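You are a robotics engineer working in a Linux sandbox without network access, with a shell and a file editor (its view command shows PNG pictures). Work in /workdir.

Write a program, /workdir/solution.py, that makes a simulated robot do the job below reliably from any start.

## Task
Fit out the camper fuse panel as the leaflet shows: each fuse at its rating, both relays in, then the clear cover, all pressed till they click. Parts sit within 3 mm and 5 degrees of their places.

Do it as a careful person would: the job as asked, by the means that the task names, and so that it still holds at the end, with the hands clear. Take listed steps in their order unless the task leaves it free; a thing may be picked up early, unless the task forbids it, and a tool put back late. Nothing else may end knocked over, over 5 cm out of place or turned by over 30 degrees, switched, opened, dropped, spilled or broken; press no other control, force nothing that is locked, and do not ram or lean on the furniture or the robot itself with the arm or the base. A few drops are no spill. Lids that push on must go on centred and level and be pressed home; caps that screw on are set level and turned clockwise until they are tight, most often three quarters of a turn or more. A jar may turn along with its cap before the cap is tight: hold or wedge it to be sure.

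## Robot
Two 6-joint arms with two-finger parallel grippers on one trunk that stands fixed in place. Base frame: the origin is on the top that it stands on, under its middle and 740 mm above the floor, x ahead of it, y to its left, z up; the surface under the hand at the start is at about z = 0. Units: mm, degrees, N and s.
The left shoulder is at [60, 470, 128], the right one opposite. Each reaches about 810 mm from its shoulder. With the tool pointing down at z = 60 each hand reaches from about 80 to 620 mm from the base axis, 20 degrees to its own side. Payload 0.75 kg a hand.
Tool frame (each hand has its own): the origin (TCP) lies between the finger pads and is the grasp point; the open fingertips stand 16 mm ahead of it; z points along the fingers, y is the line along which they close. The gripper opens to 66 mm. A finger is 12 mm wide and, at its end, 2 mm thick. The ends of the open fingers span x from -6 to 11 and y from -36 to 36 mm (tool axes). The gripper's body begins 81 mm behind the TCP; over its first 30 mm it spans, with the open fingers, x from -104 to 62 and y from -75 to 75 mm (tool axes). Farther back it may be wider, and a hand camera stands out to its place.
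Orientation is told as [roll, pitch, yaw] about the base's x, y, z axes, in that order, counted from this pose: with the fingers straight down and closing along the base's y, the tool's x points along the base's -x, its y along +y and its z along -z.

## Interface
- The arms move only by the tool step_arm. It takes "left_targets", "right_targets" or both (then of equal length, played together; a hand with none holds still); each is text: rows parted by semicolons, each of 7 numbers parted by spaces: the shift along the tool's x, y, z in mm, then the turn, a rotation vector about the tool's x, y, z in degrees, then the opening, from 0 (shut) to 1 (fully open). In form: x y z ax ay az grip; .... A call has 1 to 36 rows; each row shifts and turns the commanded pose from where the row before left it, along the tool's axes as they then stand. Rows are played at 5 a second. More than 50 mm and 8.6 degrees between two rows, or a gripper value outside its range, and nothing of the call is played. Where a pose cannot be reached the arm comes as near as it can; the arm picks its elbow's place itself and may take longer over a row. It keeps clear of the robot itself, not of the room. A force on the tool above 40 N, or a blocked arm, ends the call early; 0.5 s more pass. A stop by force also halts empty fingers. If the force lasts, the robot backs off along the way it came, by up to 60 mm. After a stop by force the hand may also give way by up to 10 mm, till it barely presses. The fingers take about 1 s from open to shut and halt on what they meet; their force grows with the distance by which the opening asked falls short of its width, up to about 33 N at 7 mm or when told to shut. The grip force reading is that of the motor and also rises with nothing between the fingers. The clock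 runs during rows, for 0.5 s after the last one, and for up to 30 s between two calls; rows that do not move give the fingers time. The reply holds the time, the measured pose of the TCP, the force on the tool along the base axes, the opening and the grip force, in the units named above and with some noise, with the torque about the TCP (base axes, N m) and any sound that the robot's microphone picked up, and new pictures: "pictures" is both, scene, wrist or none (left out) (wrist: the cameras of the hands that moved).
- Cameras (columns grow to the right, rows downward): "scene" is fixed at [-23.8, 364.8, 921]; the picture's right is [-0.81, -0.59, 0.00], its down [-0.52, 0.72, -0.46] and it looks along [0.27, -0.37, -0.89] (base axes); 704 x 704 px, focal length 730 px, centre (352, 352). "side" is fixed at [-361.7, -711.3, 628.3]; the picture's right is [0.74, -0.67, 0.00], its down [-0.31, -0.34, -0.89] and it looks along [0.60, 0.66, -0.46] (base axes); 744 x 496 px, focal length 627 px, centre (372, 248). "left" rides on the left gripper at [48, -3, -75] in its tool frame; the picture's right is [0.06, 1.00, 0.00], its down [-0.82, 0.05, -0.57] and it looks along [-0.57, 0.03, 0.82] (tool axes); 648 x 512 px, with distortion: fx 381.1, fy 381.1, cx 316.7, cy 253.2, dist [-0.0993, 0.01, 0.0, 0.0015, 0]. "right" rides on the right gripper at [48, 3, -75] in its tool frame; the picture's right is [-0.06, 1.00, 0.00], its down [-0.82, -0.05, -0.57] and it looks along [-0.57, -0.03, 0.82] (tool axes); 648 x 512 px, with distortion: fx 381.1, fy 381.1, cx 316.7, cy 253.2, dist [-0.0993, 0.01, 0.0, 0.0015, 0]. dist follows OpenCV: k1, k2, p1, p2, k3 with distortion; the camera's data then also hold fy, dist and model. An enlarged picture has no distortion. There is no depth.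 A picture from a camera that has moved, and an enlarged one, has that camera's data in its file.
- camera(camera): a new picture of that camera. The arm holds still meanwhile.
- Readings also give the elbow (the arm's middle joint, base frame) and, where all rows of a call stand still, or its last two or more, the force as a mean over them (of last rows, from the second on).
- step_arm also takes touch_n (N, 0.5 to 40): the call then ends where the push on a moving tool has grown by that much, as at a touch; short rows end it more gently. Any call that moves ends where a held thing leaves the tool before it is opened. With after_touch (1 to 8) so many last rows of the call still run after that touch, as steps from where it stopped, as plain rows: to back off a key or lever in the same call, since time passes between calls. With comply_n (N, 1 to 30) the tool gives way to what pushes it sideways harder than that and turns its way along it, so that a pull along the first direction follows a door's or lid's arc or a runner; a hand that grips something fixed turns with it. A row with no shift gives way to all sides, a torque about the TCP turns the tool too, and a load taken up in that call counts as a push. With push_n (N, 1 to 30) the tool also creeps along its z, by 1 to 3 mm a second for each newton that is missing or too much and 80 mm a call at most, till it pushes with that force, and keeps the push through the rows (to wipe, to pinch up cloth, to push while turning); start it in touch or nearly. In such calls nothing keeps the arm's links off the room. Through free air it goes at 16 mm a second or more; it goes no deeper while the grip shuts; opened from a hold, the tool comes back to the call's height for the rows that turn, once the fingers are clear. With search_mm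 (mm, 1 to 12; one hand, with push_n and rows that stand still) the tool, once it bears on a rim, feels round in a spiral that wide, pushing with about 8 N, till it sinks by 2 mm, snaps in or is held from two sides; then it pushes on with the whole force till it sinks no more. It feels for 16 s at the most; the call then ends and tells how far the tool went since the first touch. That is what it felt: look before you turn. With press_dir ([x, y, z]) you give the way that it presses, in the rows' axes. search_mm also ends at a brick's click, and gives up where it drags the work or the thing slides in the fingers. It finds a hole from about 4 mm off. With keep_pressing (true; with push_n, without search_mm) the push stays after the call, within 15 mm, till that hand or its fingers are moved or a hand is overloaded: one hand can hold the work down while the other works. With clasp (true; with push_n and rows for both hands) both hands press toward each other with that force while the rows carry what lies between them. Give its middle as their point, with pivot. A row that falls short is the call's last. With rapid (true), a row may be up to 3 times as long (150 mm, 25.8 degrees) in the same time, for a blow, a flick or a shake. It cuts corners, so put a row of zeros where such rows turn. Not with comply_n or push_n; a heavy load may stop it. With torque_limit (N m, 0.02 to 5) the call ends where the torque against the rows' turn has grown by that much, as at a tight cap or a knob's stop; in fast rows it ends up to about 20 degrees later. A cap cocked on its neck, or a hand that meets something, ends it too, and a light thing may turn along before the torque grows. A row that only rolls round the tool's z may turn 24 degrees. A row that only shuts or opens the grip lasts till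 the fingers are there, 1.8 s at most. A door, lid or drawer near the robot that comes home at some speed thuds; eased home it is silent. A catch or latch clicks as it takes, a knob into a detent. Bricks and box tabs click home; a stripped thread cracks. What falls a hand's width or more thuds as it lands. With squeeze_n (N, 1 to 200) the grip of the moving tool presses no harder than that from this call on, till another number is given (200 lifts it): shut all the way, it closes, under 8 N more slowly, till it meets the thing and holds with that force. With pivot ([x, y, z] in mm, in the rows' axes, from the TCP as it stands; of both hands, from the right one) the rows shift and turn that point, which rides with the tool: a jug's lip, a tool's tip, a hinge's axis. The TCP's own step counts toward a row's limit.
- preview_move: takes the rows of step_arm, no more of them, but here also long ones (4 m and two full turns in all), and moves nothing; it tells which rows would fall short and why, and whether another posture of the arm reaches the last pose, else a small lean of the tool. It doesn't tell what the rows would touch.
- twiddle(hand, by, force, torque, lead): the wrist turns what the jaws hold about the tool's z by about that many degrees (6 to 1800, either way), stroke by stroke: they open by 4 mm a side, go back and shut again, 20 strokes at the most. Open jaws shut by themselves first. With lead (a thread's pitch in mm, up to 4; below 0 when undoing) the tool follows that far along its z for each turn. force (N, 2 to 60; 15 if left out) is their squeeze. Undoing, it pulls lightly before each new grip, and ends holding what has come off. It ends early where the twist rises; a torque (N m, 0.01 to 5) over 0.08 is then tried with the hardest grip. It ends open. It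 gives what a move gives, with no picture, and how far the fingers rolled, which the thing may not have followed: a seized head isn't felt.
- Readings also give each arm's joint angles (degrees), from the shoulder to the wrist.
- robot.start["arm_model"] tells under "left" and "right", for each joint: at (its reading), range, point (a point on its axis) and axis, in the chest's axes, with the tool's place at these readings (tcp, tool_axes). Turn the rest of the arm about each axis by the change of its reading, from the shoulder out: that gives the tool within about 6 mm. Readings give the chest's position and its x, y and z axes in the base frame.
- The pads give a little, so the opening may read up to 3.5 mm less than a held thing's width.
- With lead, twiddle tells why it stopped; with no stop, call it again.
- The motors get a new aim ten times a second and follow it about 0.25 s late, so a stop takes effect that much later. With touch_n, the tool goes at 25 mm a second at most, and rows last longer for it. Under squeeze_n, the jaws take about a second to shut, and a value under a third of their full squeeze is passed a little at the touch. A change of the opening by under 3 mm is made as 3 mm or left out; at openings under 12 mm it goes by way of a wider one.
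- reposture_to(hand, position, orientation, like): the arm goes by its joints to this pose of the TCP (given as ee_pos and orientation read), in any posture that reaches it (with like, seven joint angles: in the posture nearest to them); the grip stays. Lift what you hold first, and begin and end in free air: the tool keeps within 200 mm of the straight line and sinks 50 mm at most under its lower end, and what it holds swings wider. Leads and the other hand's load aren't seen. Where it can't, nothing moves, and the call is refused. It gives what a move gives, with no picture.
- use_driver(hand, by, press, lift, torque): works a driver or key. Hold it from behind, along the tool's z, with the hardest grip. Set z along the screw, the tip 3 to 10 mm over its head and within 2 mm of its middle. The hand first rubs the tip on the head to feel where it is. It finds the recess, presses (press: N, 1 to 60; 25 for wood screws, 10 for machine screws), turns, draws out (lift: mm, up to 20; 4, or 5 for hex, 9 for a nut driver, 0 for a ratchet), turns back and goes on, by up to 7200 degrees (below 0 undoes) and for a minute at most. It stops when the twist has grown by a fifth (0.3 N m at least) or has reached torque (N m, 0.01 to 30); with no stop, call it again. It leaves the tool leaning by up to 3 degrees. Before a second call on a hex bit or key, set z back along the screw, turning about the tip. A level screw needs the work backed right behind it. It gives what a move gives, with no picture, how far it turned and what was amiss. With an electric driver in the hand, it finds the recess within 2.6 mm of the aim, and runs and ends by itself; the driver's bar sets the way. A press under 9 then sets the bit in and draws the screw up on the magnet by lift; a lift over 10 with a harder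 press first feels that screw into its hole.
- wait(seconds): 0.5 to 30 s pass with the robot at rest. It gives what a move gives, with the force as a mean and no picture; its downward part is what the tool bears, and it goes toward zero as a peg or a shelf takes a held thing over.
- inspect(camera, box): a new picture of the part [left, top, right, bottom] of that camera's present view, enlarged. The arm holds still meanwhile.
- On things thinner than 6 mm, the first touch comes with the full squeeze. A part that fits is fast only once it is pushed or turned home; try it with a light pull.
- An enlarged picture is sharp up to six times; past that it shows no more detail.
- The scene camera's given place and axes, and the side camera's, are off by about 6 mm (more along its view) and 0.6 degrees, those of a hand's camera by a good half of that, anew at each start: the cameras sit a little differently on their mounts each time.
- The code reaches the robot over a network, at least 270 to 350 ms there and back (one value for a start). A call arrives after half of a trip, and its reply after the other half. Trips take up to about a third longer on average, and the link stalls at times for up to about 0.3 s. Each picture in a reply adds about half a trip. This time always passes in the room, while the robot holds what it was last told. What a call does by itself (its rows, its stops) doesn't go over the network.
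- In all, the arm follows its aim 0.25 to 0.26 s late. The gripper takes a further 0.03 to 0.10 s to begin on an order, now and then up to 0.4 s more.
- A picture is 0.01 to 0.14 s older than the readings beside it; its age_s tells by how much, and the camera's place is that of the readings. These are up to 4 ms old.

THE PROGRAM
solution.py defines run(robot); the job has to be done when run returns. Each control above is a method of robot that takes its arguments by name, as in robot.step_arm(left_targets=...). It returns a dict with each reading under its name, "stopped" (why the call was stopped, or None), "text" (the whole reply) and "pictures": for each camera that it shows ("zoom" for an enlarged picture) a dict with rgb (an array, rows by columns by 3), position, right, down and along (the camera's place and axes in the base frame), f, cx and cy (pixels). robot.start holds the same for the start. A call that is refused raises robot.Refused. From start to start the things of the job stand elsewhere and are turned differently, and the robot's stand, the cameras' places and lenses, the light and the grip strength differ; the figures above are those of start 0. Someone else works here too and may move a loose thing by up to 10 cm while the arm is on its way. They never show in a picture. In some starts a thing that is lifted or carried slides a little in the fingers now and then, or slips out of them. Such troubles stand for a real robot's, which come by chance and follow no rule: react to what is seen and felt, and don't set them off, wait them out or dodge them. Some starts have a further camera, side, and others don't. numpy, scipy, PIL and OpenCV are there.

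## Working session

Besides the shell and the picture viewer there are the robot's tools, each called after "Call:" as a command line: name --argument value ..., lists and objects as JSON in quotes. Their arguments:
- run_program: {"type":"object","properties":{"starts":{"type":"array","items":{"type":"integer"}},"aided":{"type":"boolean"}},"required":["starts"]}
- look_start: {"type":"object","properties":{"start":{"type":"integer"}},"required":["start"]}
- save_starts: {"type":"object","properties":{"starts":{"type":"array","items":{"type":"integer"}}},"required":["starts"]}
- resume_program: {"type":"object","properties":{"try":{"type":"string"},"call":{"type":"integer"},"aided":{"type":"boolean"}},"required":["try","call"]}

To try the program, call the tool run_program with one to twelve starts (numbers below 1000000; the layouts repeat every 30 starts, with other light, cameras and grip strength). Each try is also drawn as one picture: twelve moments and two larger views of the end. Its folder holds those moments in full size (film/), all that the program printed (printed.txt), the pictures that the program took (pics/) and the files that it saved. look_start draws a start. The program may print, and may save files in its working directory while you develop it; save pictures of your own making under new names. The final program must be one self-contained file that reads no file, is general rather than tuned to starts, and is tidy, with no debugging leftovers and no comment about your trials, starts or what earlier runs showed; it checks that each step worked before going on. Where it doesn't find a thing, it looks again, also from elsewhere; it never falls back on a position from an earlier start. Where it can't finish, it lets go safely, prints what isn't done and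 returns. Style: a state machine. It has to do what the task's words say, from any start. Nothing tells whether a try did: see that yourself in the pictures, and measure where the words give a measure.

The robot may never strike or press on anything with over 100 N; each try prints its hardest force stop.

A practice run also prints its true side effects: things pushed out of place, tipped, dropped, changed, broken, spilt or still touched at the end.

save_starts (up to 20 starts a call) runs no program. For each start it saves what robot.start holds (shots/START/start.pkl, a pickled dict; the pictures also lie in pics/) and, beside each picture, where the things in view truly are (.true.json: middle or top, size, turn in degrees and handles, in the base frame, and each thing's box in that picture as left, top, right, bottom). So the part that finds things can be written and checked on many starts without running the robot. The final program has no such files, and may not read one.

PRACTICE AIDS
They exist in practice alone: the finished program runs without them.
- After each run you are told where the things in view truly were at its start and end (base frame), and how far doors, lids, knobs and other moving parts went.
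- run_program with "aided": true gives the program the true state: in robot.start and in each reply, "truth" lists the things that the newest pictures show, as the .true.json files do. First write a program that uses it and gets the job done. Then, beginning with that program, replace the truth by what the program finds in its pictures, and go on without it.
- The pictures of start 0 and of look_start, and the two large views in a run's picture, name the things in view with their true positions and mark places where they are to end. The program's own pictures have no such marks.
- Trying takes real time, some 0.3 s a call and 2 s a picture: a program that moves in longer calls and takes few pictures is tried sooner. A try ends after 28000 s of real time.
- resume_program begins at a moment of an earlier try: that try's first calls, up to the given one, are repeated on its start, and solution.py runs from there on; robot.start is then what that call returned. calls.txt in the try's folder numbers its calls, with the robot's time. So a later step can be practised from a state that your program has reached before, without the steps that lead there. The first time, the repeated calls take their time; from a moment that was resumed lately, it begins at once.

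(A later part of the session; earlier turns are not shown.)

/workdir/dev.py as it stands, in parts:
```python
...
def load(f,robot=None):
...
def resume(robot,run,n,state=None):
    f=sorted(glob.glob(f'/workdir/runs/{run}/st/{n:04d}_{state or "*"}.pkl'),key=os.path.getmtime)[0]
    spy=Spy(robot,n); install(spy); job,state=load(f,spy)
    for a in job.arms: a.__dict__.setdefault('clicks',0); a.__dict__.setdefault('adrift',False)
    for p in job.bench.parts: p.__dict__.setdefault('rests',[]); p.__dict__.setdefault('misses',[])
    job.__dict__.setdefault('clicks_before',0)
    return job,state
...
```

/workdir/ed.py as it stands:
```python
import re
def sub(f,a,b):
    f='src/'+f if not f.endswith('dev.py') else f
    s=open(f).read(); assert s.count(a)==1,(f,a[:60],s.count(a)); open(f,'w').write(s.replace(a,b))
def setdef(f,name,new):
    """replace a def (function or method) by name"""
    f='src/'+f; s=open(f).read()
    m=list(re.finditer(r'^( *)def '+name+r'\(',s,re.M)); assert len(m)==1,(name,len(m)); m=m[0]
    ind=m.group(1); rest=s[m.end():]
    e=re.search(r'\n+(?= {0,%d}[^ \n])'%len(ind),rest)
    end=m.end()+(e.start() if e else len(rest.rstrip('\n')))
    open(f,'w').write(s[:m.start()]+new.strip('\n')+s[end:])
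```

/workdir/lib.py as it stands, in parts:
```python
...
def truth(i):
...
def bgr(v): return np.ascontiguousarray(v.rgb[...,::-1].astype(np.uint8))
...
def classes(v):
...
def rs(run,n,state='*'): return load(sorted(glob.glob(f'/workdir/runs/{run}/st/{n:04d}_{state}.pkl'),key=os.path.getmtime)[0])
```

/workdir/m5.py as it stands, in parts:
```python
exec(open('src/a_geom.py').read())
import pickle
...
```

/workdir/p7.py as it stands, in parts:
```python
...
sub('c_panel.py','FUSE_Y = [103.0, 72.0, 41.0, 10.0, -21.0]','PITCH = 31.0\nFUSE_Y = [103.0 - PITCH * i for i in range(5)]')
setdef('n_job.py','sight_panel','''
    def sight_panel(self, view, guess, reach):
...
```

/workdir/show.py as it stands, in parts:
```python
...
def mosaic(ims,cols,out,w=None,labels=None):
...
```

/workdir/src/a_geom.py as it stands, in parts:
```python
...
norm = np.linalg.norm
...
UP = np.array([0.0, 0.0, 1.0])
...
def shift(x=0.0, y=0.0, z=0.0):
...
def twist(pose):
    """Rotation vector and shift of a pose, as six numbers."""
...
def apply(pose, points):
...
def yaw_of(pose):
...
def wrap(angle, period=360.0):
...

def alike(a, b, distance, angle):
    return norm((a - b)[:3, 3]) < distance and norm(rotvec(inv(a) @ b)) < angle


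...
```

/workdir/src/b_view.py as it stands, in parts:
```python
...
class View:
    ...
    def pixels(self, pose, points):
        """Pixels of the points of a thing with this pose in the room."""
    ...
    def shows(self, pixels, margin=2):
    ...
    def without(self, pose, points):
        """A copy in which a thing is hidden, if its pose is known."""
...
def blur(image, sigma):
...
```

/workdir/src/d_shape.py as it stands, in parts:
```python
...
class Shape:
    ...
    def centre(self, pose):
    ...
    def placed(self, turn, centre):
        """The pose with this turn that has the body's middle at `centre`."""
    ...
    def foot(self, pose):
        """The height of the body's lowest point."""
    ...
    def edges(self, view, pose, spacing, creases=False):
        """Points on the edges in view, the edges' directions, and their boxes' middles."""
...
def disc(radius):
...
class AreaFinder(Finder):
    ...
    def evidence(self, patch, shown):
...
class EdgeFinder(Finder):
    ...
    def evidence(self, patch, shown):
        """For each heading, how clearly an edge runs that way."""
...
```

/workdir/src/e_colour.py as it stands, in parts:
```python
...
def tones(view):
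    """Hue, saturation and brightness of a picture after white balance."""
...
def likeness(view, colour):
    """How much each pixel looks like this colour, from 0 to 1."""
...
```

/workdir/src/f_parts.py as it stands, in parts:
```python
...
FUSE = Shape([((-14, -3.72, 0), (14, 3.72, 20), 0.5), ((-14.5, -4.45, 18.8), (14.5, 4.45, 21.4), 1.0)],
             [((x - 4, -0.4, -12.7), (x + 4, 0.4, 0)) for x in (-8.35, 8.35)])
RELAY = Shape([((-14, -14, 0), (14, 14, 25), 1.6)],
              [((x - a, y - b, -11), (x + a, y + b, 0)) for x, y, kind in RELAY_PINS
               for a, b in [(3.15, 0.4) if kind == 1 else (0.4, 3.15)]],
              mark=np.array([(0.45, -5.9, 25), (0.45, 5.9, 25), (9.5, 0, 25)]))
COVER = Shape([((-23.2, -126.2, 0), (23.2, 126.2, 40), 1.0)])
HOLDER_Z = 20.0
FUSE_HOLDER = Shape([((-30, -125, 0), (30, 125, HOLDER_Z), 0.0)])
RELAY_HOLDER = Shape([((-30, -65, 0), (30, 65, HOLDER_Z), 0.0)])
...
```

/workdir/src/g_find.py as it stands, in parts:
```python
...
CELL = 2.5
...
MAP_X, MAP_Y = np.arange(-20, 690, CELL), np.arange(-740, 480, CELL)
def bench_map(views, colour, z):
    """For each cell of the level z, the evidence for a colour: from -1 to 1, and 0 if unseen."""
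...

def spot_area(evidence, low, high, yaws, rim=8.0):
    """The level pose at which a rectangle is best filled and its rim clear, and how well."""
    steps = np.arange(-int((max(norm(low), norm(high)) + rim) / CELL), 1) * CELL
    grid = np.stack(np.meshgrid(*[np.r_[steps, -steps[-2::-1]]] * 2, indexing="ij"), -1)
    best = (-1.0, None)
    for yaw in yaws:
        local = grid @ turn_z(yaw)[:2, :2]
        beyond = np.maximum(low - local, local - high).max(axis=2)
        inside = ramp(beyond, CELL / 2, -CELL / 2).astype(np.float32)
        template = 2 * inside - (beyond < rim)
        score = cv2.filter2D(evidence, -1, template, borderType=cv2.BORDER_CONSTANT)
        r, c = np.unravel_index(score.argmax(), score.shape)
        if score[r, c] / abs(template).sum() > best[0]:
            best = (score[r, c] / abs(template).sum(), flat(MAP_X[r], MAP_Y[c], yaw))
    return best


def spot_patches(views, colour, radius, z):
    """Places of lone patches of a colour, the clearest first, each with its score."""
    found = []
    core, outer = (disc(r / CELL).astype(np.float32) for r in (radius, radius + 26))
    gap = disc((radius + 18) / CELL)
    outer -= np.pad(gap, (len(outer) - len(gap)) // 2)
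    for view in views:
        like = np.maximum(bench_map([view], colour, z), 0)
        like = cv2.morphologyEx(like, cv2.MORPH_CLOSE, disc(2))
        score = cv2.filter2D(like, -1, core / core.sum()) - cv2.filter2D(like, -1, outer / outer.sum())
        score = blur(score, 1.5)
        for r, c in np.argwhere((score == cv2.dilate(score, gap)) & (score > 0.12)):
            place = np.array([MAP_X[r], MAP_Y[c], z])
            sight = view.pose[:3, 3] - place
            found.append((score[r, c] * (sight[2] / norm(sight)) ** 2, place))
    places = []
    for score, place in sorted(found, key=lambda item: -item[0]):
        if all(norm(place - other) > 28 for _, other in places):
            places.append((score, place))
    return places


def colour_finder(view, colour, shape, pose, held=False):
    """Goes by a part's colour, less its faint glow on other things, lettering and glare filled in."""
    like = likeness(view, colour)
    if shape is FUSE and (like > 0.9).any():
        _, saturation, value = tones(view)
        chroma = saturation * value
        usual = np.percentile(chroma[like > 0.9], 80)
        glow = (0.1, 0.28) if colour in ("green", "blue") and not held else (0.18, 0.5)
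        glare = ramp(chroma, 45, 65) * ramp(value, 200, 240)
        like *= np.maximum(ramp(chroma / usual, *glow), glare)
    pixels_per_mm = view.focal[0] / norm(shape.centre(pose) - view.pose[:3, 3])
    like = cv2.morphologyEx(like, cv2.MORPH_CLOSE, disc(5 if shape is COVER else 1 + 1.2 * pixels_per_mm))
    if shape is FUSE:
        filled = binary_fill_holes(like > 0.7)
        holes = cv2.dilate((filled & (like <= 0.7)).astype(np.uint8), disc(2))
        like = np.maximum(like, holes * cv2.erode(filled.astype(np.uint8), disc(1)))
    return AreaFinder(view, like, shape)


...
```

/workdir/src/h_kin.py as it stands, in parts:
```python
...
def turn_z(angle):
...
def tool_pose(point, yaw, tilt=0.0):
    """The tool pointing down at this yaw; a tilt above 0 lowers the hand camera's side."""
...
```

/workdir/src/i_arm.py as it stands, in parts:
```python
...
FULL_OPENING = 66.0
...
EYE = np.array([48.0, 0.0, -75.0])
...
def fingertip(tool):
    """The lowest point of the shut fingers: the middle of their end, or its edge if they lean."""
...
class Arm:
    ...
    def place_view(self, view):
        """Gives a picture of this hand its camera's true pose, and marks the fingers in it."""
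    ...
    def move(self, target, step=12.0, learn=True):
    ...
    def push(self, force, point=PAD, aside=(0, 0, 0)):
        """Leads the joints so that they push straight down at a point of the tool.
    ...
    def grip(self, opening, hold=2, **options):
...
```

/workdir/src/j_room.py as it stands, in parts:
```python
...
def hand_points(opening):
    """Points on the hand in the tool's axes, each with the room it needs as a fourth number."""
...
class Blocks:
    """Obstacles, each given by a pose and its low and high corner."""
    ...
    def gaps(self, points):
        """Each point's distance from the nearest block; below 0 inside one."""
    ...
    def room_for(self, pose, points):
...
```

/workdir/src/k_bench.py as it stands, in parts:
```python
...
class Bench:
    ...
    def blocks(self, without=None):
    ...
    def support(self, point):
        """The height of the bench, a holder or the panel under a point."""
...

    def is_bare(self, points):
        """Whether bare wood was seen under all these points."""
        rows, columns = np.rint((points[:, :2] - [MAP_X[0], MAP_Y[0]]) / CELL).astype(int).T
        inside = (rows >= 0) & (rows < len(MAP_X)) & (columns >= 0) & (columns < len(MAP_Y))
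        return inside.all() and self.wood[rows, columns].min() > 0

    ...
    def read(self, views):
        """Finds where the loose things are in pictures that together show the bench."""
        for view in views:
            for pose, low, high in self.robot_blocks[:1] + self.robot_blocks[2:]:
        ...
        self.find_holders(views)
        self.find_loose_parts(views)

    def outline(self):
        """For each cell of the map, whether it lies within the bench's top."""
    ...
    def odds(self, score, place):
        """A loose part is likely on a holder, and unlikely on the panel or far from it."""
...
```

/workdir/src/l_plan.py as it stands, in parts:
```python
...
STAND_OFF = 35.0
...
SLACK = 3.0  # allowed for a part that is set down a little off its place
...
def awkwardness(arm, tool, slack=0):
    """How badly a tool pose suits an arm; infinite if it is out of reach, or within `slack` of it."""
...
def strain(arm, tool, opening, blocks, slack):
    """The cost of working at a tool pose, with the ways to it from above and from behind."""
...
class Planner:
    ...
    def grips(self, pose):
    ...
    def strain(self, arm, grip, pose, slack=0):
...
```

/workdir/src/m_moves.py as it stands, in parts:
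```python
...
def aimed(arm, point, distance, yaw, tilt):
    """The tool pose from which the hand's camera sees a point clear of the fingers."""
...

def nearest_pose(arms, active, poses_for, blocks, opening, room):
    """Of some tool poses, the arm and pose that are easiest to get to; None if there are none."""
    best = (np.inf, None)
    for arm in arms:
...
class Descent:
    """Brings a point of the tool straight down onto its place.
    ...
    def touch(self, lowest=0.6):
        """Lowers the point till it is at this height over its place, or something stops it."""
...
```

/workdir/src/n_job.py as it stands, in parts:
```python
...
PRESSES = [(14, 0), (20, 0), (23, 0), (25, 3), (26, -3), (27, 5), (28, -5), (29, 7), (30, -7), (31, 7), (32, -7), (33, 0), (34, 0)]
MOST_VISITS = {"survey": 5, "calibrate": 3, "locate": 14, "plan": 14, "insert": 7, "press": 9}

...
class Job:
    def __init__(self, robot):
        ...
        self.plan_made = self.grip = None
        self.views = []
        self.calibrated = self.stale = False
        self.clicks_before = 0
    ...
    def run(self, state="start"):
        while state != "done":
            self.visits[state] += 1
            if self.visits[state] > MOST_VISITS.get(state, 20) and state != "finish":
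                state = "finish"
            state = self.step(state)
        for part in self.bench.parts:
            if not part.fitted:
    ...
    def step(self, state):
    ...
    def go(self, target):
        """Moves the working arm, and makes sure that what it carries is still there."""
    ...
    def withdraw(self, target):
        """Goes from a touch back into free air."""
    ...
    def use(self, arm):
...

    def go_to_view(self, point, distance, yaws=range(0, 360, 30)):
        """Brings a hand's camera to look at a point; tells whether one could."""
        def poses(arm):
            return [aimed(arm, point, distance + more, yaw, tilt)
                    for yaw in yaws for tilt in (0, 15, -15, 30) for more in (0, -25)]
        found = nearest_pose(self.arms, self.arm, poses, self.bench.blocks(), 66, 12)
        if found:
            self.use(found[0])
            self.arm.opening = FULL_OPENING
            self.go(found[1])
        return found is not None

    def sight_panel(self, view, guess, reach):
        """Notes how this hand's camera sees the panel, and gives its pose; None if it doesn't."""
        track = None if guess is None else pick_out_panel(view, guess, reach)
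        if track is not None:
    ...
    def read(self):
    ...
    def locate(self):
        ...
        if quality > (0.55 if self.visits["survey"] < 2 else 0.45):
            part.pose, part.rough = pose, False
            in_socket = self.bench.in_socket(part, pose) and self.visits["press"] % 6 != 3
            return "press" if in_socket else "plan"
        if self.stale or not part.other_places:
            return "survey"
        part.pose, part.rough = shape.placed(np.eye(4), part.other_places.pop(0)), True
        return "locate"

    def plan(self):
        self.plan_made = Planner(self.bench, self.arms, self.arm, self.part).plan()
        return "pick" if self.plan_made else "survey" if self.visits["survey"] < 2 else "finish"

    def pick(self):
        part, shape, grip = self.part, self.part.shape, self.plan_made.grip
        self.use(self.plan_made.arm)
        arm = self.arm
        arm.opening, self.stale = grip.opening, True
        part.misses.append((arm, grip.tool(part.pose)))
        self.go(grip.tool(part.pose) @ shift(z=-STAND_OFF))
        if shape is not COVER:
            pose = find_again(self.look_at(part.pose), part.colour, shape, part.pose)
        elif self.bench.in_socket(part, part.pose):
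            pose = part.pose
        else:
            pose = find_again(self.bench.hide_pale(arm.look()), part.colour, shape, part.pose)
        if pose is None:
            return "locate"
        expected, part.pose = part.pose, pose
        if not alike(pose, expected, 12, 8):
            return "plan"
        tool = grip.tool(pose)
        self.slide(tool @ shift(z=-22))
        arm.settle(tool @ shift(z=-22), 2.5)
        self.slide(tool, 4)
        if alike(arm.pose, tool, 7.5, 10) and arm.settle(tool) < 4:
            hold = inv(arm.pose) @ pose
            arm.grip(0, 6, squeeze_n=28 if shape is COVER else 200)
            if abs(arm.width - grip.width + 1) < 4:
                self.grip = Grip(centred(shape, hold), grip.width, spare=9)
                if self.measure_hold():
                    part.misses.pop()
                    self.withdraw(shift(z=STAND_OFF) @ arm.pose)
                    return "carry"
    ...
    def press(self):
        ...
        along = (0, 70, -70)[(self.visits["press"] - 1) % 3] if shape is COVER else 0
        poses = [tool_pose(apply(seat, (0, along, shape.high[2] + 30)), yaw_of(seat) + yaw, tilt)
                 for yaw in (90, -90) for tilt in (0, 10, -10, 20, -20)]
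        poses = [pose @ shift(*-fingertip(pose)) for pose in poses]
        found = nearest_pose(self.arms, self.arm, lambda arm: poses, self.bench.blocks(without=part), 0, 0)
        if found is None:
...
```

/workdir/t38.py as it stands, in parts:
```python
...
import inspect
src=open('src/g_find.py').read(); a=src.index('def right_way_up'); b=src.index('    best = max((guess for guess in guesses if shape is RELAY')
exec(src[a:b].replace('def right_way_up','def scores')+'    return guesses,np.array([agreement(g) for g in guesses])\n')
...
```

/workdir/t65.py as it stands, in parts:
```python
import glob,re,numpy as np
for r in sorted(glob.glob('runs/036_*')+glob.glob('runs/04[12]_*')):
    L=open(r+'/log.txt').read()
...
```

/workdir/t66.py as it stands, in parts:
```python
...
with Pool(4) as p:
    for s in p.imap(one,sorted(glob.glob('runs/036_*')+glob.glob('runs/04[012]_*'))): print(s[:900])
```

View /workdir/v/a.png

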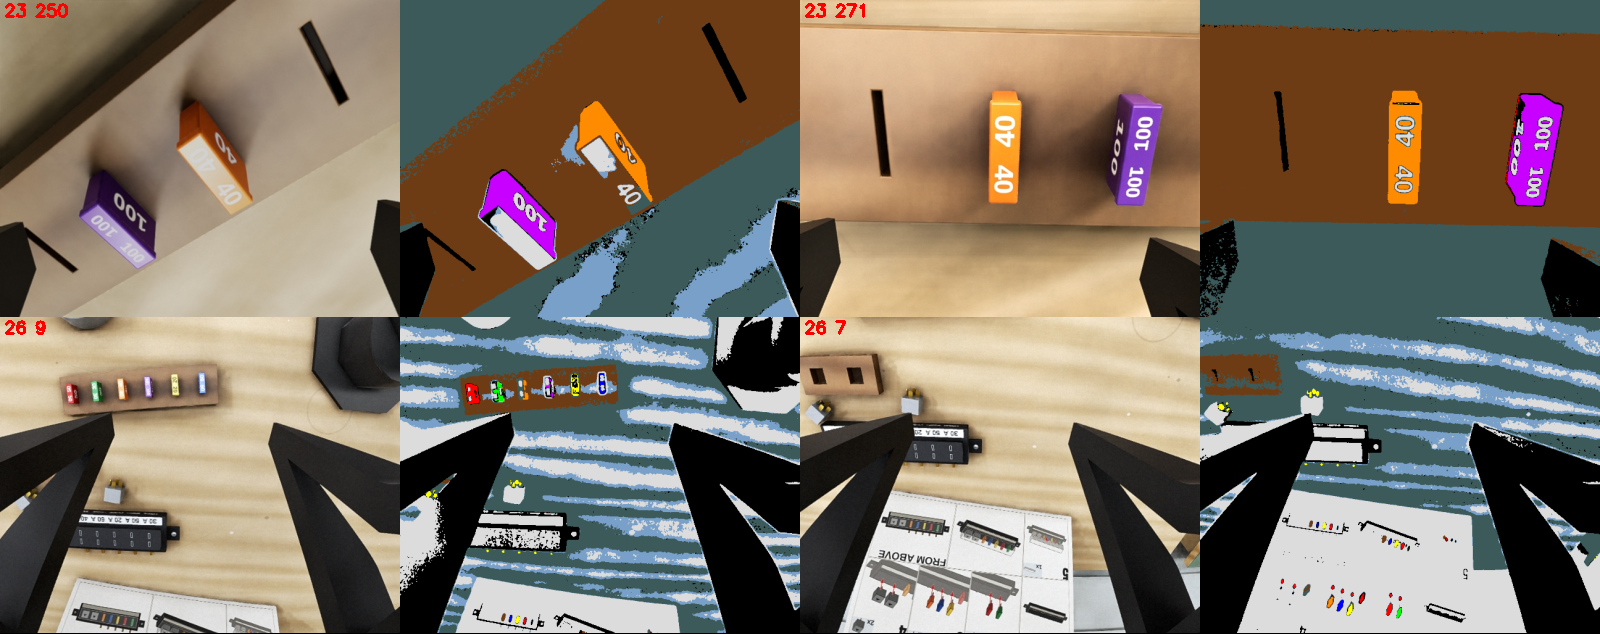

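```bash
cd /workdir && cat > t68.py <<'E'
from lib import *
import lib,re
from multiprocessing import Pool
src=open('src/g_find.py').read(); src=src[src.index('def spot_patches'):src.index('def colour_finder')].replace('0.12','0.02'); exec(src,lib.__dict__)
def one(r):
    r=r[5:]; fs=sorted(glob.glob(f'runs/{r}/st/0*_read.pkl'))
    if not fs: return ''
    j,_=load(fs[0]); T=truth(int(r.split('start')[1])%30); b=j.bench
    vs=[v.arm.place_view(v) for v in j.views]; b.read(vs); s=r
    for p in b.parts[:5]:
        t=np.array([t for t in T if p.colour in t['name']][0]['centre'])
        P=sorted(lib.spot_patches(vs,p.colour,8,30),key=lambda i:-b.odds(*i))
        k=[i for i,(sc,pl) in enumerate(P) if norm((pl-t)[:2])<22]
        s+=f' {p.colour[0]}:'+(f'{P[k[0]][0]:.2f}#{k[0]}/{len(P)}' if k else 'NONE')
    return s
with Pool(4) as p:
    for s in p.imap(one,sorted(glob.glob('runs/036_*')+glob.glob('runs/04[12]_*'))): print(s)
E
python t68.py
```

```text
036_start10 g:0.39#0/1 r:0.69#0/1 y:0.65#0/11 b:0.40#0/5 o:0.55#0/2
036_start11 g:0.52#0/1 r:0.66#0/1 y:0.63#0/7 b:0.35#0/3 o:0.39#0/1
036_start13 g:0.42#0/1 r:0.65#0/1 y:0.66#0/8 b:0.43#0/3 o:0.51#0/2
036_start14 g:0.43#0/1 r:0.67#0/1 y:0.62#0/10 b:0.13#0/2 o:0.60#0/3
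036_start16 g:0.47#0/1 r:0.69#0/1 y:0.69#0/8 b:0.54#0/2 o:0.49#0/2
036_start2 g:0.28#0/1 r:0.63#0/1 y:0.66#0/8 b:0.55#0/5 o:0.42#0/1
036_start5 g:0.46#0/1 r:0.67#0/1 y:0.63#0/10 b:0.44#0/4 o:0.50#0/1
036_start8 g:0.43#0/1 r:0.62#0/1 y:0.65#0/9 b:0.52#0/3 o:0.50#0/2
041_start13 g:0.44#0/1 r:0.65#0/2 y:0.65#0/8 b:0.43#0/4 o:0.49#0/2
041_start15 g:0.28#0/1 r:0.65#0/1 y:0.61#0/7 b:0.37#0/5 o:0.42#0/2
041_start17 g:0.46#0/1 r:0.64#0/3 y:0.67#0/10 b:0.58#0/2 o:0.58#0/1
041_start18 g:0.41#0/1 r:0.64#0/1 y:0.62#0/10 b:0.41#0/2 o:0.52#0/1
041_start19 g:0.43#0/1 r:0.71#0/1 y:0.66#0/8 b:0.45#0/4 o:0.59#0/1
041_start20 g:0.43#0/1 r:0.70#0/3 y:0.60#0/9 b:0.53#0/2 o:0.35#0/1
041_start21 g:0.42#0/1 r:0.64#0/2 y:0.58#0/8 b:0.30#0/3 o:0.55#0/3
041_start22 g:0.55#0/1 r:0.69#0/3 y:0.62#0/10 b:0.50#0/3 o:0.60#0/3
042_start20 g:0.46#0/1 r:0.69#0/2 y:0.63#0/8 b:0.54#0/2 o:0.39#0/1
042_start23 g:0.43#0/1 r:0.63#0/2 y:0.65#0/8 b:0.44#0/2 o:0.55#0/2
042_start24 g:0.46#0/1 r:0.69#0/2 y:0.62#0/10 b:0.45#0/2 o:0.61#0/1
042_start25 g:0.46#0/1 r:0.65#0/2 y:0.63#0/8 b:0.52#0/2 o:0.61#0/2
042_start26 g:0.32#0/1 r:0.68#0/1 y:0.56#0/8 b:NONE o:0.40#0/1
042_start27 g:0.25#0/1 r:0.62#0/1 y:0.63#0/9 b:0.38#0/2 o:0.30#0/1
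042_start28 g:0.18#1/2 r:0.66#1/3 y:0.66#0/12 b:0.47#0/3 o:0.46#0/5
042_start29 g:0.37#0/1 r:0.64#0/1 y:0.63#0/9 b:0.33#0/2 o:0.55#0/1
```

```bash
cd /workdir && cat > t69.py <<'E'
from lib import *
j,_=rs('042_start26',39,'read'); ims=[]
for v in j.views:
    v=v.arm.place_view(v)
    px=v.pixels(np.eye(4),np.array([135.,183,41])); 
    if not v.shows(px): continue
    x,y=np.rint(px).astype(int); h,s,val=tones(v); print(v.n,x,y)
    np.set_printoptions(linewidth=250,precision=0)
    sl=np.s_[y-16:y+17:4,x-9:x+10:2]
    print(np.hstack([h[sl],100*s[sl],val[sl],10*likeness(v,'blue')[sl]]).astype(int))
E
python t69.py
```

```text
9 326 107
[[ 26  25  -8 231 228 232 235 273  23  26  42  38  10  14  15  14  14  10  33  41 169 161 147 186 196 198 199 145 162 170   0   0   0   0   0   0   0   0   0   0]
 [ 25  21 272 227  49  33 271 243  16  24  42  36  13  11   2   3   0  13  27  41 146 133 125 207 223 223 216 156 134 147   0   0   0   0   0   0   0   0   0   0]
 [ 24  23 254 224 285  26 309 238   1  24  42  35  15  18   2   6   1  14  18  40 120  98  92 190 213 232 216 165 103 120   0   0   0   0   0   0   0   0   0   0]
 [ 23  19 275 223 225 279 235 236  -6  23  40  35  10  20   2   1   7  14  15  38 107  92  89 183 218 218 217 176  88 106   0   0   0   0   0   0   0   0   0   0]
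 [ 23  21 293 225 221 224 226 229 305  23  38  35  13  21  16  16  17  19  11  35 101  84  68 176 218 218 216 187  82  94   0   0   0   0   0   0   0   0   0   0]
 [ 23  19 322 230 311  18 -17 228 259  20  36  34  13  18   0   4   1  14  15  33  95  81  70 161 218 226 218 192  86  90   0   0   0   0   0   0   0   0   0   0]
 [ 24  23 313 226 228  33   2 228 246  18  35  33  10  25   5   6   2  11  17  31  90  74  64 154 215 234 223 199  93  83   0   0   0   0   0   0   0   0   0   0]
 [ 23  21   2 223 222 217 225 226 235  15  36  36  14  27  14   2   5  18  22  27  91  80  69 142 213 216 216 202 105  86   0   0   0   0   0   0   0   0   0   0]
 [ 23  24  21 254 224 224 226 230  -8  21  40  40  33  12  35  40  40  29  12  37 112  97  83  91 125 124 118 106  87 101   0   0   0   0   2   5   5   0   0   0]]
```

```bash
cd /workdir && cat > p9.py <<'E'
from ed import *
# --- holder slots that no colour claims
setdef('k_bench.py','find_loose_parts','''
    def filled_slots(self, views):
        """The places on the fuse holder at which something stands, whatever its colour."""
        brown = blur(bench_map(views, "brown", 30), 2)
        slots = [apply(pose, (0, y, 30)) for shape, pose in self.holders if shape is FUSE_HOLDER
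                 for y in range(-100, 101, 40)]
        return [slot for slot in slots if map_values(brown, slot[None])[0] < 0.4]

    def find_loose_parts(self, views):
        cover = self.parts[-1]
        if not cover.fitted:
            clear = np.where(self.outline(), bench_map(views, "clear", 20), np.float32(-0.5))
            score, pose = spot_area(clear, COVER.low[:2], COVER.high[:2], range(0, 180, 3))
            cover.pose, cover.rough = pose if score > 0.25 else None, True
        fuses, relays = ([part for part in self.parts + [self.spare]
                          if part.shape is shape and not part.fitted] for shape in (FUSE, RELAY))
        patches = {fuse: spot_patches(views, fuse.colour, 8, 30) for fuse in fuses}
        claimed = [place for found in patches.values() for place in self.ranked(found)[:1]]
        glaring = [(0.06, slot) for slot in self.filled_slots(views)
                   if all(norm(slot - place) > 20 for place in claimed)]
        for fuse in fuses:
            assign_places([fuse], self.ranked(patches[fuse] + glaring))
        views = [view.without(cover.pose, COVER.points) for view in views]
        assign_places(relays, self.ranked(spot_patches(views, "grey", 12, 18)))
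''')
setdef('k_bench.py','odds','''
    def ranked(self, patches):
        """The patches' places: a loose part is likely on a holder, not on the panel or far from it."""
        def odds(patch):
            score, place = patch
            score *= {0: 1, HOLDER_Z: 2}.get(self.support(place), 0.3)
            return score / (1 + (norm(place[:2] - self.panel[:2, 3]) / 330) ** 6)
        return [place for _, place in sorted(patches, key=odds, reverse=True)]


def assign_places(parts, places):
    """Gives like parts the likeliest places, and keeps the next few in reserve."""
    for part, place in zip(parts, places + [None] * len(parts)):
        part.pose = None if place is None else part.shape.placed(np.eye(4), place)
        part.rough, part.other_places = True, places[len(parts):][:3]
''')
setdef('k_bench.py','is_bare','''
    def is_bare(self, points):
        """Whether bare wood was seen under all these points."""
        return map_values(self.wood, points).min() > 0
''')
sub('g_find.py','''def spot_area(''','''def map_values(evidence, points):
    """A map's values under these points; 0 beyond its edges."""
    rows, columns = np.rint((points[:, :2] - [MAP_X[0], MAP_Y[0]]) / CELL).astype(int).T
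    inside = (rows >= 0) & (rows < len(MAP_X)) & (columns >= 0) & (columns < len(MAP_Y))
    return evidence[rows * inside, columns * inside] * inside


def spot_area(''')
# --- looking again from another side
setdef('n_job.py','go_to_view','''
    def go_to_view(self, point, distance, yaws=range(0, 360, 30)):
        """Brings a hand's camera to look at a point, not along a line that has just failed."""
        def poses(arm):
            aims = [aimed(arm, point, distance + more, yaw, tilt)
                    for yaw in yaws for tilt in (0, 15, -15, 30) for more in (0, -25)]
            return [pose for pose in aims if all(angle_between(point - apply(pose, EYE), line) > 20
                                                 for line in self.failed_lines[-2:])]
        found = nearest_pose(self.arms, self.arm, poses, self.bench.blocks(), 66, 12)
        if found:
            self.use(found[0])
            self.arm.opening = FULL_OPENING
            self.go(found[1])
        return found is not None
''')
sub('a_geom.py','''def alike(''','''def angle_between(a, b):
    return np.degrees(np.arctan2(norm(np.cross(a, b)), a @ b))


def alike(''')
sub('n_job.py','''            part.pose, part.rough = pose, False
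''','''            part.pose, part.rough, self.failed_lines = pose, False, []
''')
sub('n_job.py','''        if self.stale or not part.other_places:
            return "survey"
''','''        self.failed_lines.append(centre - apply(self.arm.pose, EYE))
        if len(self.failed_lines) % 2:  # glare may hide it from one side
            return "locate"
        if self.stale or not part.other_places:
            return "survey"
''')
sub('n_job.py','''        self.views = []
        self.calibrated''','''        self.views, self.failed_lines = [], []
        self.calibrated''')
sub('n_job.py','"locate": 14,','"locate": 26,')
sub('dev.py',"    job.__dict__.setdefault('clicks_before',0)","    job.__dict__.setdefault('clicks_before',0); job.__dict__.setdefault('failed_lines',[])")
E
python p9.py; cat > t70.py <<'E'
from lib import *
from multiprocessing import Pool
def one(f):
    j,_=load(f); b=j.bench; r=f.split('/')[1]; T=truth(int(r.split('start')[1])%30)
    vs=[v.arm.place_view(v) for v in j.views]; b.read(vs); s=f'{r} {f[-13:-9]} slots {len(b.filled_slots(vs))} of {1+sum(not p.fitted for p in b.parts[:5])}'
    for p in b.parts[:5]+[b.spare]:
        if p.fitted: continue
        t=np.array([t for t in T if p.colour in t['name']][0]['centre'])
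        s+=f' {p.colour[0]}:'+('None' if p.pose is None else f'{norm((p.pose[:3,3]-t)[:2]):.0f}/{len(p.other_places)}')
    for p in b.parts[5:7]:
        if not p.fitted: s+=f' R:{min(norm((p.pose[:3,3]-t["centre"])[:2]) for t in T if "cube" in t["name"]):.0f}'
    return s
with Pool(4) as p:
    for s in p.imap(one,sorted(glob.glob('runs/04[12]_*/st/*_read.pkl'))): print(s)
E
python t70.py
```

```text
041_start13 0039 slots 6 of 6 g:4/0 r:6/0 y:4/3 b:10/2 o:4/0 p:7/0 R:14 R:9
041_start15 0037 slots 6 of 6 g:4/0 r:6/0 y:6/3 b:8/3 o:3/1 p:5/0 R:4 R:9
041_start15 0188 slots 3 of 3 b:9/3 o:6/1 p:8/0 R:4 R:11
041_start17 0039 slots 6 of 6 g:2/0 r:3/0 y:2/3 b:3/1 o:1/0 p:2/0 R:4 R:7
041_start18 0039 slots 6 of 6 g:10/0 r:3/0 y:4/3 b:5/1 o:5/0 p:1/0 R:4 R:8
041_start18 0362 slots 1 of 1 p:2/0 R:71 R:8
041_start19 0039 slots 4 of 6 g:5/3 r:2/3 y:4/3 b:7/3 o:3/3 p:2/3 R:3 R:5
041_start20 0040 slots 6 of 6 g:3/0 r:5/0 y:2/3 b:6/1 o:2/0 p:1/0 R:10 R:3
041_start20 0568 slots 1 of 1 p:4/0
041_start20 0590 slots 1 of 1 p:1/0
041_start21 0039 slots 6 of 6 g:7/0 r:5/0 y:2/3 b:3/2 o:8/0 p:6/0 R:8 R:3
041_start22 0039 slots 6 of 6 g:8/0 r:8/0 y:6/3 b:8/1 o:1/1 p:7/0 R:3 R:9
042_start20 0040 slots 6 of 6 g:8/0 r:5/0 y:4/3 b:6/1 o:2/0 p:1/0 R:10 R:3
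042_start23 0071 slots 6 of 6 g:4/0 r:5/0 y:5/3 b:5/1 o:4/1 p:11/0 R:9 R:2
042_start23 0269 slots 2 of 2 o:6/1 p:6/0 R:9 R:2
042_start24 0040 slots 6 of 6 g:3/0 r:3/0 y:5/3 b:9/1 o:3/0 p:5/0 R:7 R:3
042_start25 0037 slots 6 of 6 g:1/0 r:4/0 y:10/3 b:10/1 o:4/0 p:8/0 R:2 R:11
042_start26 0039 slots 6 of 6 g:5/1 r:3/1 y:4/3 b:5/1 o:6/1 p:7/1 R:2 R:7
042_start26 0196 slots 3 of 3 b:10/1 o:4/0 p:4/0 R:7 R:7
042_start27 0039 slots 6 of 6 g:1/0 r:7/0 y:2/3 b:4/1 o:10/0 p:3/0 R:7 R:13
042_start28 0039 slots 6 of 6 g:37/2 r:39/2 y:18/3 b:20/3 o:21/3 p:16/2 R:13 R:9
042_start28 0152 slots 5 of 6 g:168/2 r:41/2 y:16/3 b:17/2 o:13/3 p:13/2 R:13 R:9
042_start28 0180 slots 6 of 6 g:161/2 r:39/2 y:19/3 b:20/3 o:13/3 p:16/2 R:13 R:9
042_start28 0212 slots 6 of 6 g:164/2 r:39/2 y:18/3 b:20/3 o:13/3 p:16/2 R:13 R:9
042_start28 0243 slots 6 of 6 g:166/2 r:41/2 y:21/3 b:20/3 o:11/3 p:13/2 R:13 R:9
042_start29 0039 slots 4 of 6 g:2/3 r:5/3 y:5/3 b:1/3 o:3/3 p:6/3 R:4 R:6
```

```bash
cd /workdir && cat > t71.py <<'E'
from lib import *
ims=[]
for r,n in (('041_start19',39),('042_start29',39)):
    j,_=rs(r,n,'read'); b=j.bench; vs=[v.arm.place_view(v) for v in j.views]; b.read(vs); T=truth(int(r.split('start')[1]))
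    print([twist(p)[2:5] for s,p in b.holders],[(t['centre'],t['yaw']) for t in T if 'holder' in t['name']])
    m=bench_map(vs,'brown',18); ims.append(cv2.cvtColor(((m+1)*127).astype(np.uint8),cv2.COLOR_GRAY2BGR)[:260,180:440].copy())
    v=[v for v in vs if v.n==9][0]; ims+=[bgr(v),classes(v)]
mosaic(ims,3,'v/a.png',420)
E
python t71.py
```

```text
[array([  0. , 220. , -72.5]), array([168. , 237.5, 115. ])] [([238.0, 120.0, 10.0], -101.0), ([225.0, -125.0, 10.0], -90.0)]
[array([  0. , 272.5, -67.5]), array([171. , 285. , 117.5])] [([290.0, 120.0, 10.0], -98.0), ([275.0, -125.0, 10.0], -90.0)]
```

View /workdir/v/a.png

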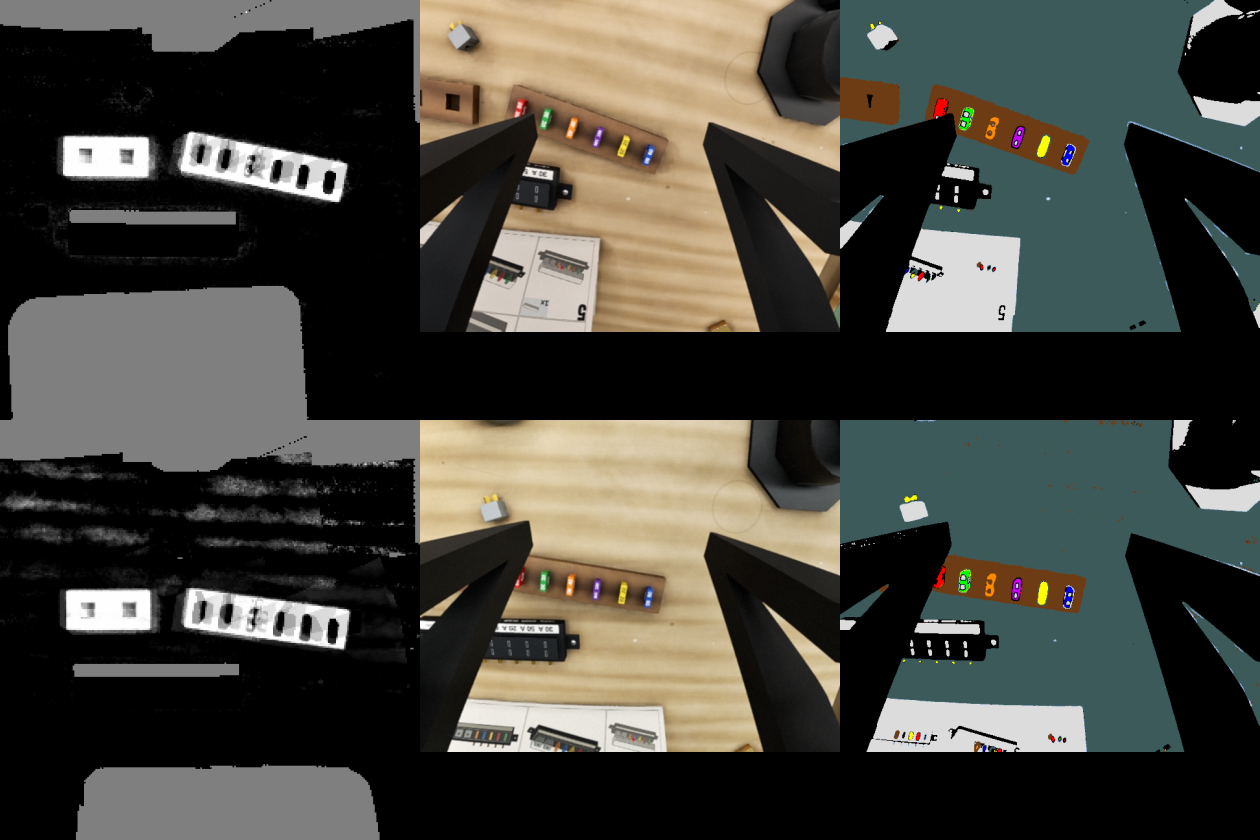

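```bash
cd /workdir && cat > p9.py <<'E'
from ed import *
setdef('k_bench.py','find_holders','''
    def find_holders(self, views):
        """Fits both holders to the brown areas, in the order that suits them best."""
        brown = cv2.morphologyEx(bench_map(views, "brown", 18), cv2.MORPH_CLOSE, disc(4))
        cells = np.stack(np.meshgrid(MAP_X, MAP_Y, [10.0], indexing="ij"), -1).reshape(-1, 3)
        best = -np.inf
        for shapes in itertools.permutations((FUSE_HOLDER, RELAY_HOLDER)):
            rest, holders, total = brown.copy(), [], 0.0
            for shape in shapes:
                score, pose = spot_area(rest, shape.low[:2], shape.high[:2], range(0, 180, 3))
                if score > 0.3:
                    holders.append((shape, pose))
                    total += score * shape.size[1]
                    rest[Blocks([(pose, shape.low, shape.high)]).gaps(cells).reshape(rest.shape) < 5] = -1
            if total > best:
                best, self.holders = total, holders
''')
E
python p9.py; cat > t70.py <<'E'
from lib import *
from multiprocessing import Pool
def one(f):
    j,_=load(f); b=j.bench; r=f.split('/')[1]; T=truth(int(r.split('start')[1])%30)
    vs=[v.arm.place_view(v) for v in j.views]; t0=time.process_time(); b.read(vs); s=f'{r} {f[-13:-9]} {time.process_time()-t0:.0f}s slots {len(b.filled_slots(vs))} of {1+sum(not p.fitted for p in b.parts[:5])}'
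    for sh,p in b.holders:
        t=[t for t in T if ('fuse holder' if sh is FUSE_HOLDER else 'relay holder') in t['name']]
        if t: t=t[0]; s+=f' {"F" if sh is FUSE_HOLDER else "R"}H {norm((p[:3,3]-t["centre"])[:2]):.0f}/{wrap(yaw_of(p)-t["yaw"]-90,180):.0f}'
    t=[t for t in T if 'leaflet' in t['name']][0]; s+=f' L {norm(((b.leaflet@shift(96.5))[:3,3]-t["centre"])[:2]):.0f}'
    c=b.parts[-1]; t=[t for t in T if 'cover' in t['name']][0]; s+=' C '+('None' if c.pose is None else f'{norm((c.pose[:3,3]-t["centre"])[:2]):.0f}')
    return s
with Pool(4) as p:
    for s in p.imap(one,sorted(glob.glob('runs/04[12]_*/st/*_read.pkl')+glob.glob('runs/036_*/st/*_read.pkl'))): print(s)
E
python t70.py | grep -v start28
```

```text
036_start10 0039 13s slots 6 of 6 FH 2/-1 RH 0/0 L 2 C 5
036_start11 0039 11s slots 6 of 6 FH 4/2 RH 7/0 L 11 C 23
036_start13 0039 11s slots 6 of 6 FH 9/2 RH 8/0 L 6 C 11
036_start14 0039 13s slots 6 of 6 FH 8/1 RH 6/0 L 8 C 4
036_start16 0039 12s slots 6 of 6 FH 5/0 RH 4/0 L 7 C 5
036_start16 0060 8s slots 6 of 6 FH 5/0 RH 2/0 L 7 C 6
036_start16 0311 5s slots 1 of 1 FH 4/0 RH 2/0 L 7 C 5
036_start16 0362 5s slots 1 of 1 FH 4/0 RH 2/0 L 7 C 6
036_start2 0039 14s slots 6 of 6 FH 2/-2 RH 5/0 L 5 C 7
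036_start2 0214 6s slots 2 of 3 FH 4/-2 RH 5/0 L 5 C 9
036_start2 0309 6s slots 1 of 1 FH 4/-2 RH 5/0 L 5 C 12
036_start5 0039 15s slots 6 of 6 FH 2/0 RH 2/0 L 5 C 14
036_start8 0035 14s slots 6 of 6 FH 4/-1 RH 6/0 L 8 C 13
041_start13 0039 15s slots 6 of 6 FH 9/2 RH 8/0 L 7 C 11
041_start15 0037 14s slots 6 of 6 FH 6/0 RH 5/0 L 4 C 9
041_start15 0188 7s slots 3 of 3 FH 6/0 RH 6/0 L 4 C 9
041_start17 0039 14s slots 6 of 6 FH 3/1 RH 0/0 L 6 C 9
041_start18 0039 14s slots 6 of 6 FH 3/0 RH 2/0 L 3 C 8
041_start18 0362 6s slots 1 of 1 FH 3/0 RH 2/0 L 3 C 8
041_start19 0039 13s slots 6 of 6 FH 3/-1 RH 4/0 L 8 C 11
041_start20 0040 13s slots 6 of 6 FH 4/1 RH 4/0 L 7 C 13
041_start20 0568 5s slots 1 of 1 FH 4/1 RH 4/0 L 7 C 336
041_start20 0590 5s slots 1 of 1 FH 4/1 RH 4/0 L 7 C 333
041_start21 0039 14s slots 6 of 6 FH 2/0 RH 4/0 L 8 C 14
041_start22 0039 14s slots 6 of 6 FH 7/0 RH 4/0 L 8 C 6
042_start20 0040 15s slots 6 of 6 FH 4/1 RH 4/0 L 7 C 9
042_start23 0071 13s slots 6 of 6 FH 7/1 RH 6/0 L 2 C 2
042_start23 0269 6s slots 2 of 2 FH 10/1 RH 5/0 L 4 C 5
042_start24 0040 10s slots 6 of 6 FH 2/1 RH 2/1 L 4 C 12
042_start25 0037 11s slots 6 of 6 FH 5/1 RH 6/0 L 6 C 13
042_start26 0039 11s slots 6 of 6 FH 4/1 RH 4/0 L 1 C 5
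042_start26 0196 5s slots 3 of 3 FH 1/1 RH 4/0 L 1 C 5
042_start27 0039 11s slots 5 of 6 FH 10/0 RH 6/0 L 10 C 14
042_start29 0039 14s slots 6 of 6 FH 4/-1 RH 4/0 L 7 C 7
```

```bash
cd /workdir && cat > p10.py <<'E'
from ed import *
s=open('src/l_plan.py').read()
s+='''
    def ways_out(self):
        """Level ways, the shortest first, along which the part could be drawn to where a grip fits."""
        shape, pose = self.shape, self.part.pose
        body = apply(pose, shape.hull)
        body[:, 2] = np.maximum(body[:, 2], shape.foot(pose) + 3)
        least = min(self.blocks.gaps(body).min(), 1.0) - 1.5

        def can_grip(way):
            drop = shape.foot(pose) - self.bench.support(shape.centre(pose) + way)
            end = shift(*(way - drop * UP)) @ pose
            return any(self.strain(arm, grip, end, SLACK) + grip.cost < 3
                       for arm in self.arms for grip in self.grips(end))

        for length, yaw in itertools.product(range(30, 181, 25), range(0, 360, 20)):
            way = turn_z(yaw)[:, 0] * length
            if (min(self.blocks.gaps(body + way * share).min() for share in np.linspace(0, 1, 12)) > least
                    and can_grip(0.6 * way) and can_grip(way)):
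                yield way
'''
open('src/l_plan.py','w').write(s)
sub('m_moves.py','''def nearest_pose(arms, active, poses_for, blocks, opening, room):
    """Of some tool poses, the arm and pose that are easiest to get to; None if there are none."""
''','''def touching(point, yaws, tilts):
    """Tool poses that have the lowest point of the shut fingers here."""
    poses = [tool_pose(point, yaw, tilt) for yaw in yaws for tilt in tilts]
    return [pose @ shift(*-fingertip(pose)) for pose in poses]


def nearest_pose(arms, active, poses_for, blocks, opening, room):
    """Of some tool poses, the arm and pose that are easiest to get to; None if there are none."""
''')
sub('n_job.py','''        poses = [tool_pose(apply(seat, (0, along, shape.high[2] + 30)), yaw_of(seat) + yaw, tilt)
                 for yaw in (90, -90) for tilt in (0, 10, -10, 20, -20)]
        poses = [pose @ shift(*-fingertip(pose)) for pose in poses]
''','''        poses = touching(apply(seat, (0, along, shape.high[2] + 30)),
                         (yaw_of(seat) + 90, yaw_of(seat) - 90), (0, 10, -10, 20, -20))
''')
setdef('n_job.py','plan','''
    def plan(self):
        self.plan_made = Planner(self.bench, self.arms, self.arm, self.part).plan()
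        if self.plan_made:
            return "pick"
        stuck = self.part.shape is not COVER and self.part.pose[2, 2] > 0.9
        return "survey" if stuck or not self.visits["survey"] else "drag"

    def drag(self):
        """Draws the part out of a tight spot, with the tips of the shut fingers on its top."""
        part, blocks = self.part, self.bench.blocks(without=self.part)
        top = np.r_[part.shape.centre(part.pose)[:2], apply(part.pose, part.shape.points)[:, 2].max()]
        tools = touching(top, range(0, 360, 30), (0, 15, -15, 30, -30))
        for way in Planner(self.bench, self.arms, self.arm, part).ways_out():
            clear = [tool for tool in tools if all(
                blocks.room_for(shift(*(share * way)) @ tool, hand_points(0)) > 0 for share in (0.3, 0.6))]
            found = nearest_pose(self.arms, self.arm, lambda arm: [
                tool for tool in clear if awkwardness(arm, shift(*way) @ tool) < np.inf], blocks, 0, 0)
            if found:
                break
        else:
            return "survey"
        arm, tool = found
        self.use(arm)
        arm.opening, self.stale = 0, True
        self.go(shift(z=STAND_OFF) @ tool)
        descent = Descent(arm, tool, fingertip(tool))
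        descent.touch(-1.5)
        arm.push(6, descent.point)
        arm.move(shift(*(way + (descent.height - 3) * UP)) @ tool, 4, learn=False)
        self.withdraw(shift(z=STAND_OFF) @ arm.pose)
        part.pose, part.other_places = shift(*way) @ part.pose, []
        return "locate"
''')
setdef('n_job.py','run','''XX''') if False else None
sub('n_job.py','''            self.visits[state] += 1
            if self.visits[state] > MOST_VISITS.get(state, 20) and state != "finish":
                state = "finish"
            state = self.step(state)
''','''            if self.visits[state] >= MOST_VISITS.get(state, 20) or self.visits["finish"]:
                state = "finish"
            self.visits[state] += 1
            state = self.step(state) if self.visits["finish"] <= 4 else "done"
''') if False else None
E
python p10.py; cat > t72.py <<'E'
from lib import *
for r,n in (('040_start13',75),('040_start18',394),('040_start19',284),('040_start20',74),('040_start20',520),('040_start13',498),('040_start18',330)):
    fs=[f for f in sorted(glob.glob(f'runs/{r}/st/0*_plan.pkl')) if int(os.path.basename(f)[:4])>=n]; j,_=load(fs[0])
    P=Planner(j.bench,j.arms,j.arm,j.part); t0=time.process_time(); p=P.plan(); t1=time.process_time()
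    w=list(itertools.islice(P.ways_out(),2))
    print(r,fs[0][-13:],j.part.name,j.part.shape.centre(j.part.pose),j.part.pose[2,:3],'plan',p and round(p.cost,1),f'{t1-t0:.1f}s',w,f'{time.process_time()-t1:.1f}s')
E
python t72.py; python sm.py 040_start13 040_start18 040_start19 040_start20 | grep -o ".\{120\}GAVE UP.\{12\}"
```

```text
040_start13 0077_plan.pkl 30 A fuse [338.79  41.43   4.45] [-0. -1.  0.] plan None 0.1s [] 0.4s
040_start18 0396_plan.pkl 60 A fuse [492.97 -48.06   4.45] [-0. -1.  0.] plan None 0.0s [array([-22.98, -19.28,   0.  ]), array([-15.  , -25.98,   0.  ])] 0.2s
040_start19 0286_plan.pkl 40 A fuse [ 282.85 -150.37    4.45] [ 0. -1. -0.] plan None 0.1s [] 0.5s
040_start20 0076_plan.pkl 30 A fuse [197.     2.29  24.45] [-0. -1.  0.] plan None 0.0s [array([  9.55, -54.16,   0.  ]), array([-40.  ,  69.28,   0.  ])] 0.2s
040_start20 0522_plan.pkl 40 A fuse [337.1  -21.9    4.45] [-0. -1. -0.] plan None 0.0s [array([-27.5 ,  47.63,   0.  ]), array([-40.  ,  69.28,   0.  ])] 0.3s
040_start13 0601_plan.pkl 40 A fuse [293.91 121.09  30.7 ] [-0.  0.  1.] plan 1.1 0.2s [array([28.19, 10.26,  0.  ]), array([-22.98,  19.28,   0.  ])] 0.2s
040_start18 0340_plan.pkl 20 A fuse [178.16  -0.39   4.45] [-0. -1. -0.] plan 3.7 0.0s [array([30.,  0.,  0.]), array([28.19, 10.26,  0.  ])] 0.0s
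```

```bash
cd /workdir && python - <<'E'
from ed import *
sub('l_plan.py','range(30, 181, 25), range(0, 360, 20)','range(30, 206, 25), range(0, 360, 15)')
sub('l_plan.py','1.0) - 1.5','1.0) - 2.5')
E
python t72.py
```

```text
040_start13 0077_plan.pkl 30 A fuse [338.79  41.43   4.45] [-0. -1.  0.] plan None 0.1s [array([-40.  , -69.28,   0.  ])] 0.7s
040_start18 0396_plan.pkl 60 A fuse [492.97 -48.06   4.45] [-0. -1.  0.] plan None 0.0s [array([-21.21, -21.21,   0.  ]), array([-15.  , -25.98,   0.  ])] 0.2s
040_start19 0286_plan.pkl 40 A fuse [ 282.85 -150.37    4.45] [ 0. -1. -0.] plan None 0.0s [array([ -46.59, -173.87,    0.  ]), array([ -53.06, -198.01,    0.  ])] 0.8s
040_start20 0076_plan.pkl 30 A fuse [197.     2.29  24.45] [-0. -1.  0.] plan None 0.0s [array([ 14.24, -53.13,   0.  ]), array([-40.  ,  69.28,   0.  ])] 0.5s
040_start20 0522_plan.pkl 40 A fuse [337.1  -21.9    4.45] [-0. -1. -0.] plan None 0.0s [array([-27.5 ,  47.63,   0.  ]), array([-20.71,  77.27,   0.  ])] 0.4s
040_start13 0601_plan.pkl 40 A fuse [293.91 121.09  30.7 ] [-0.  0.  1.] plan 1.1 0.1s [array([28.98,  7.76,  0.  ]), array([25.98, 15.  ,  0.  ])] 0.1s
040_start18 0340_plan.pkl 20 A fuse [178.16  -0.39   4.45] [-0. -1. -0.] plan 3.7 0.0s [array([30.,  0.,  0.]), array([28.98,  7.76,  0.  ])] 0.0s
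```

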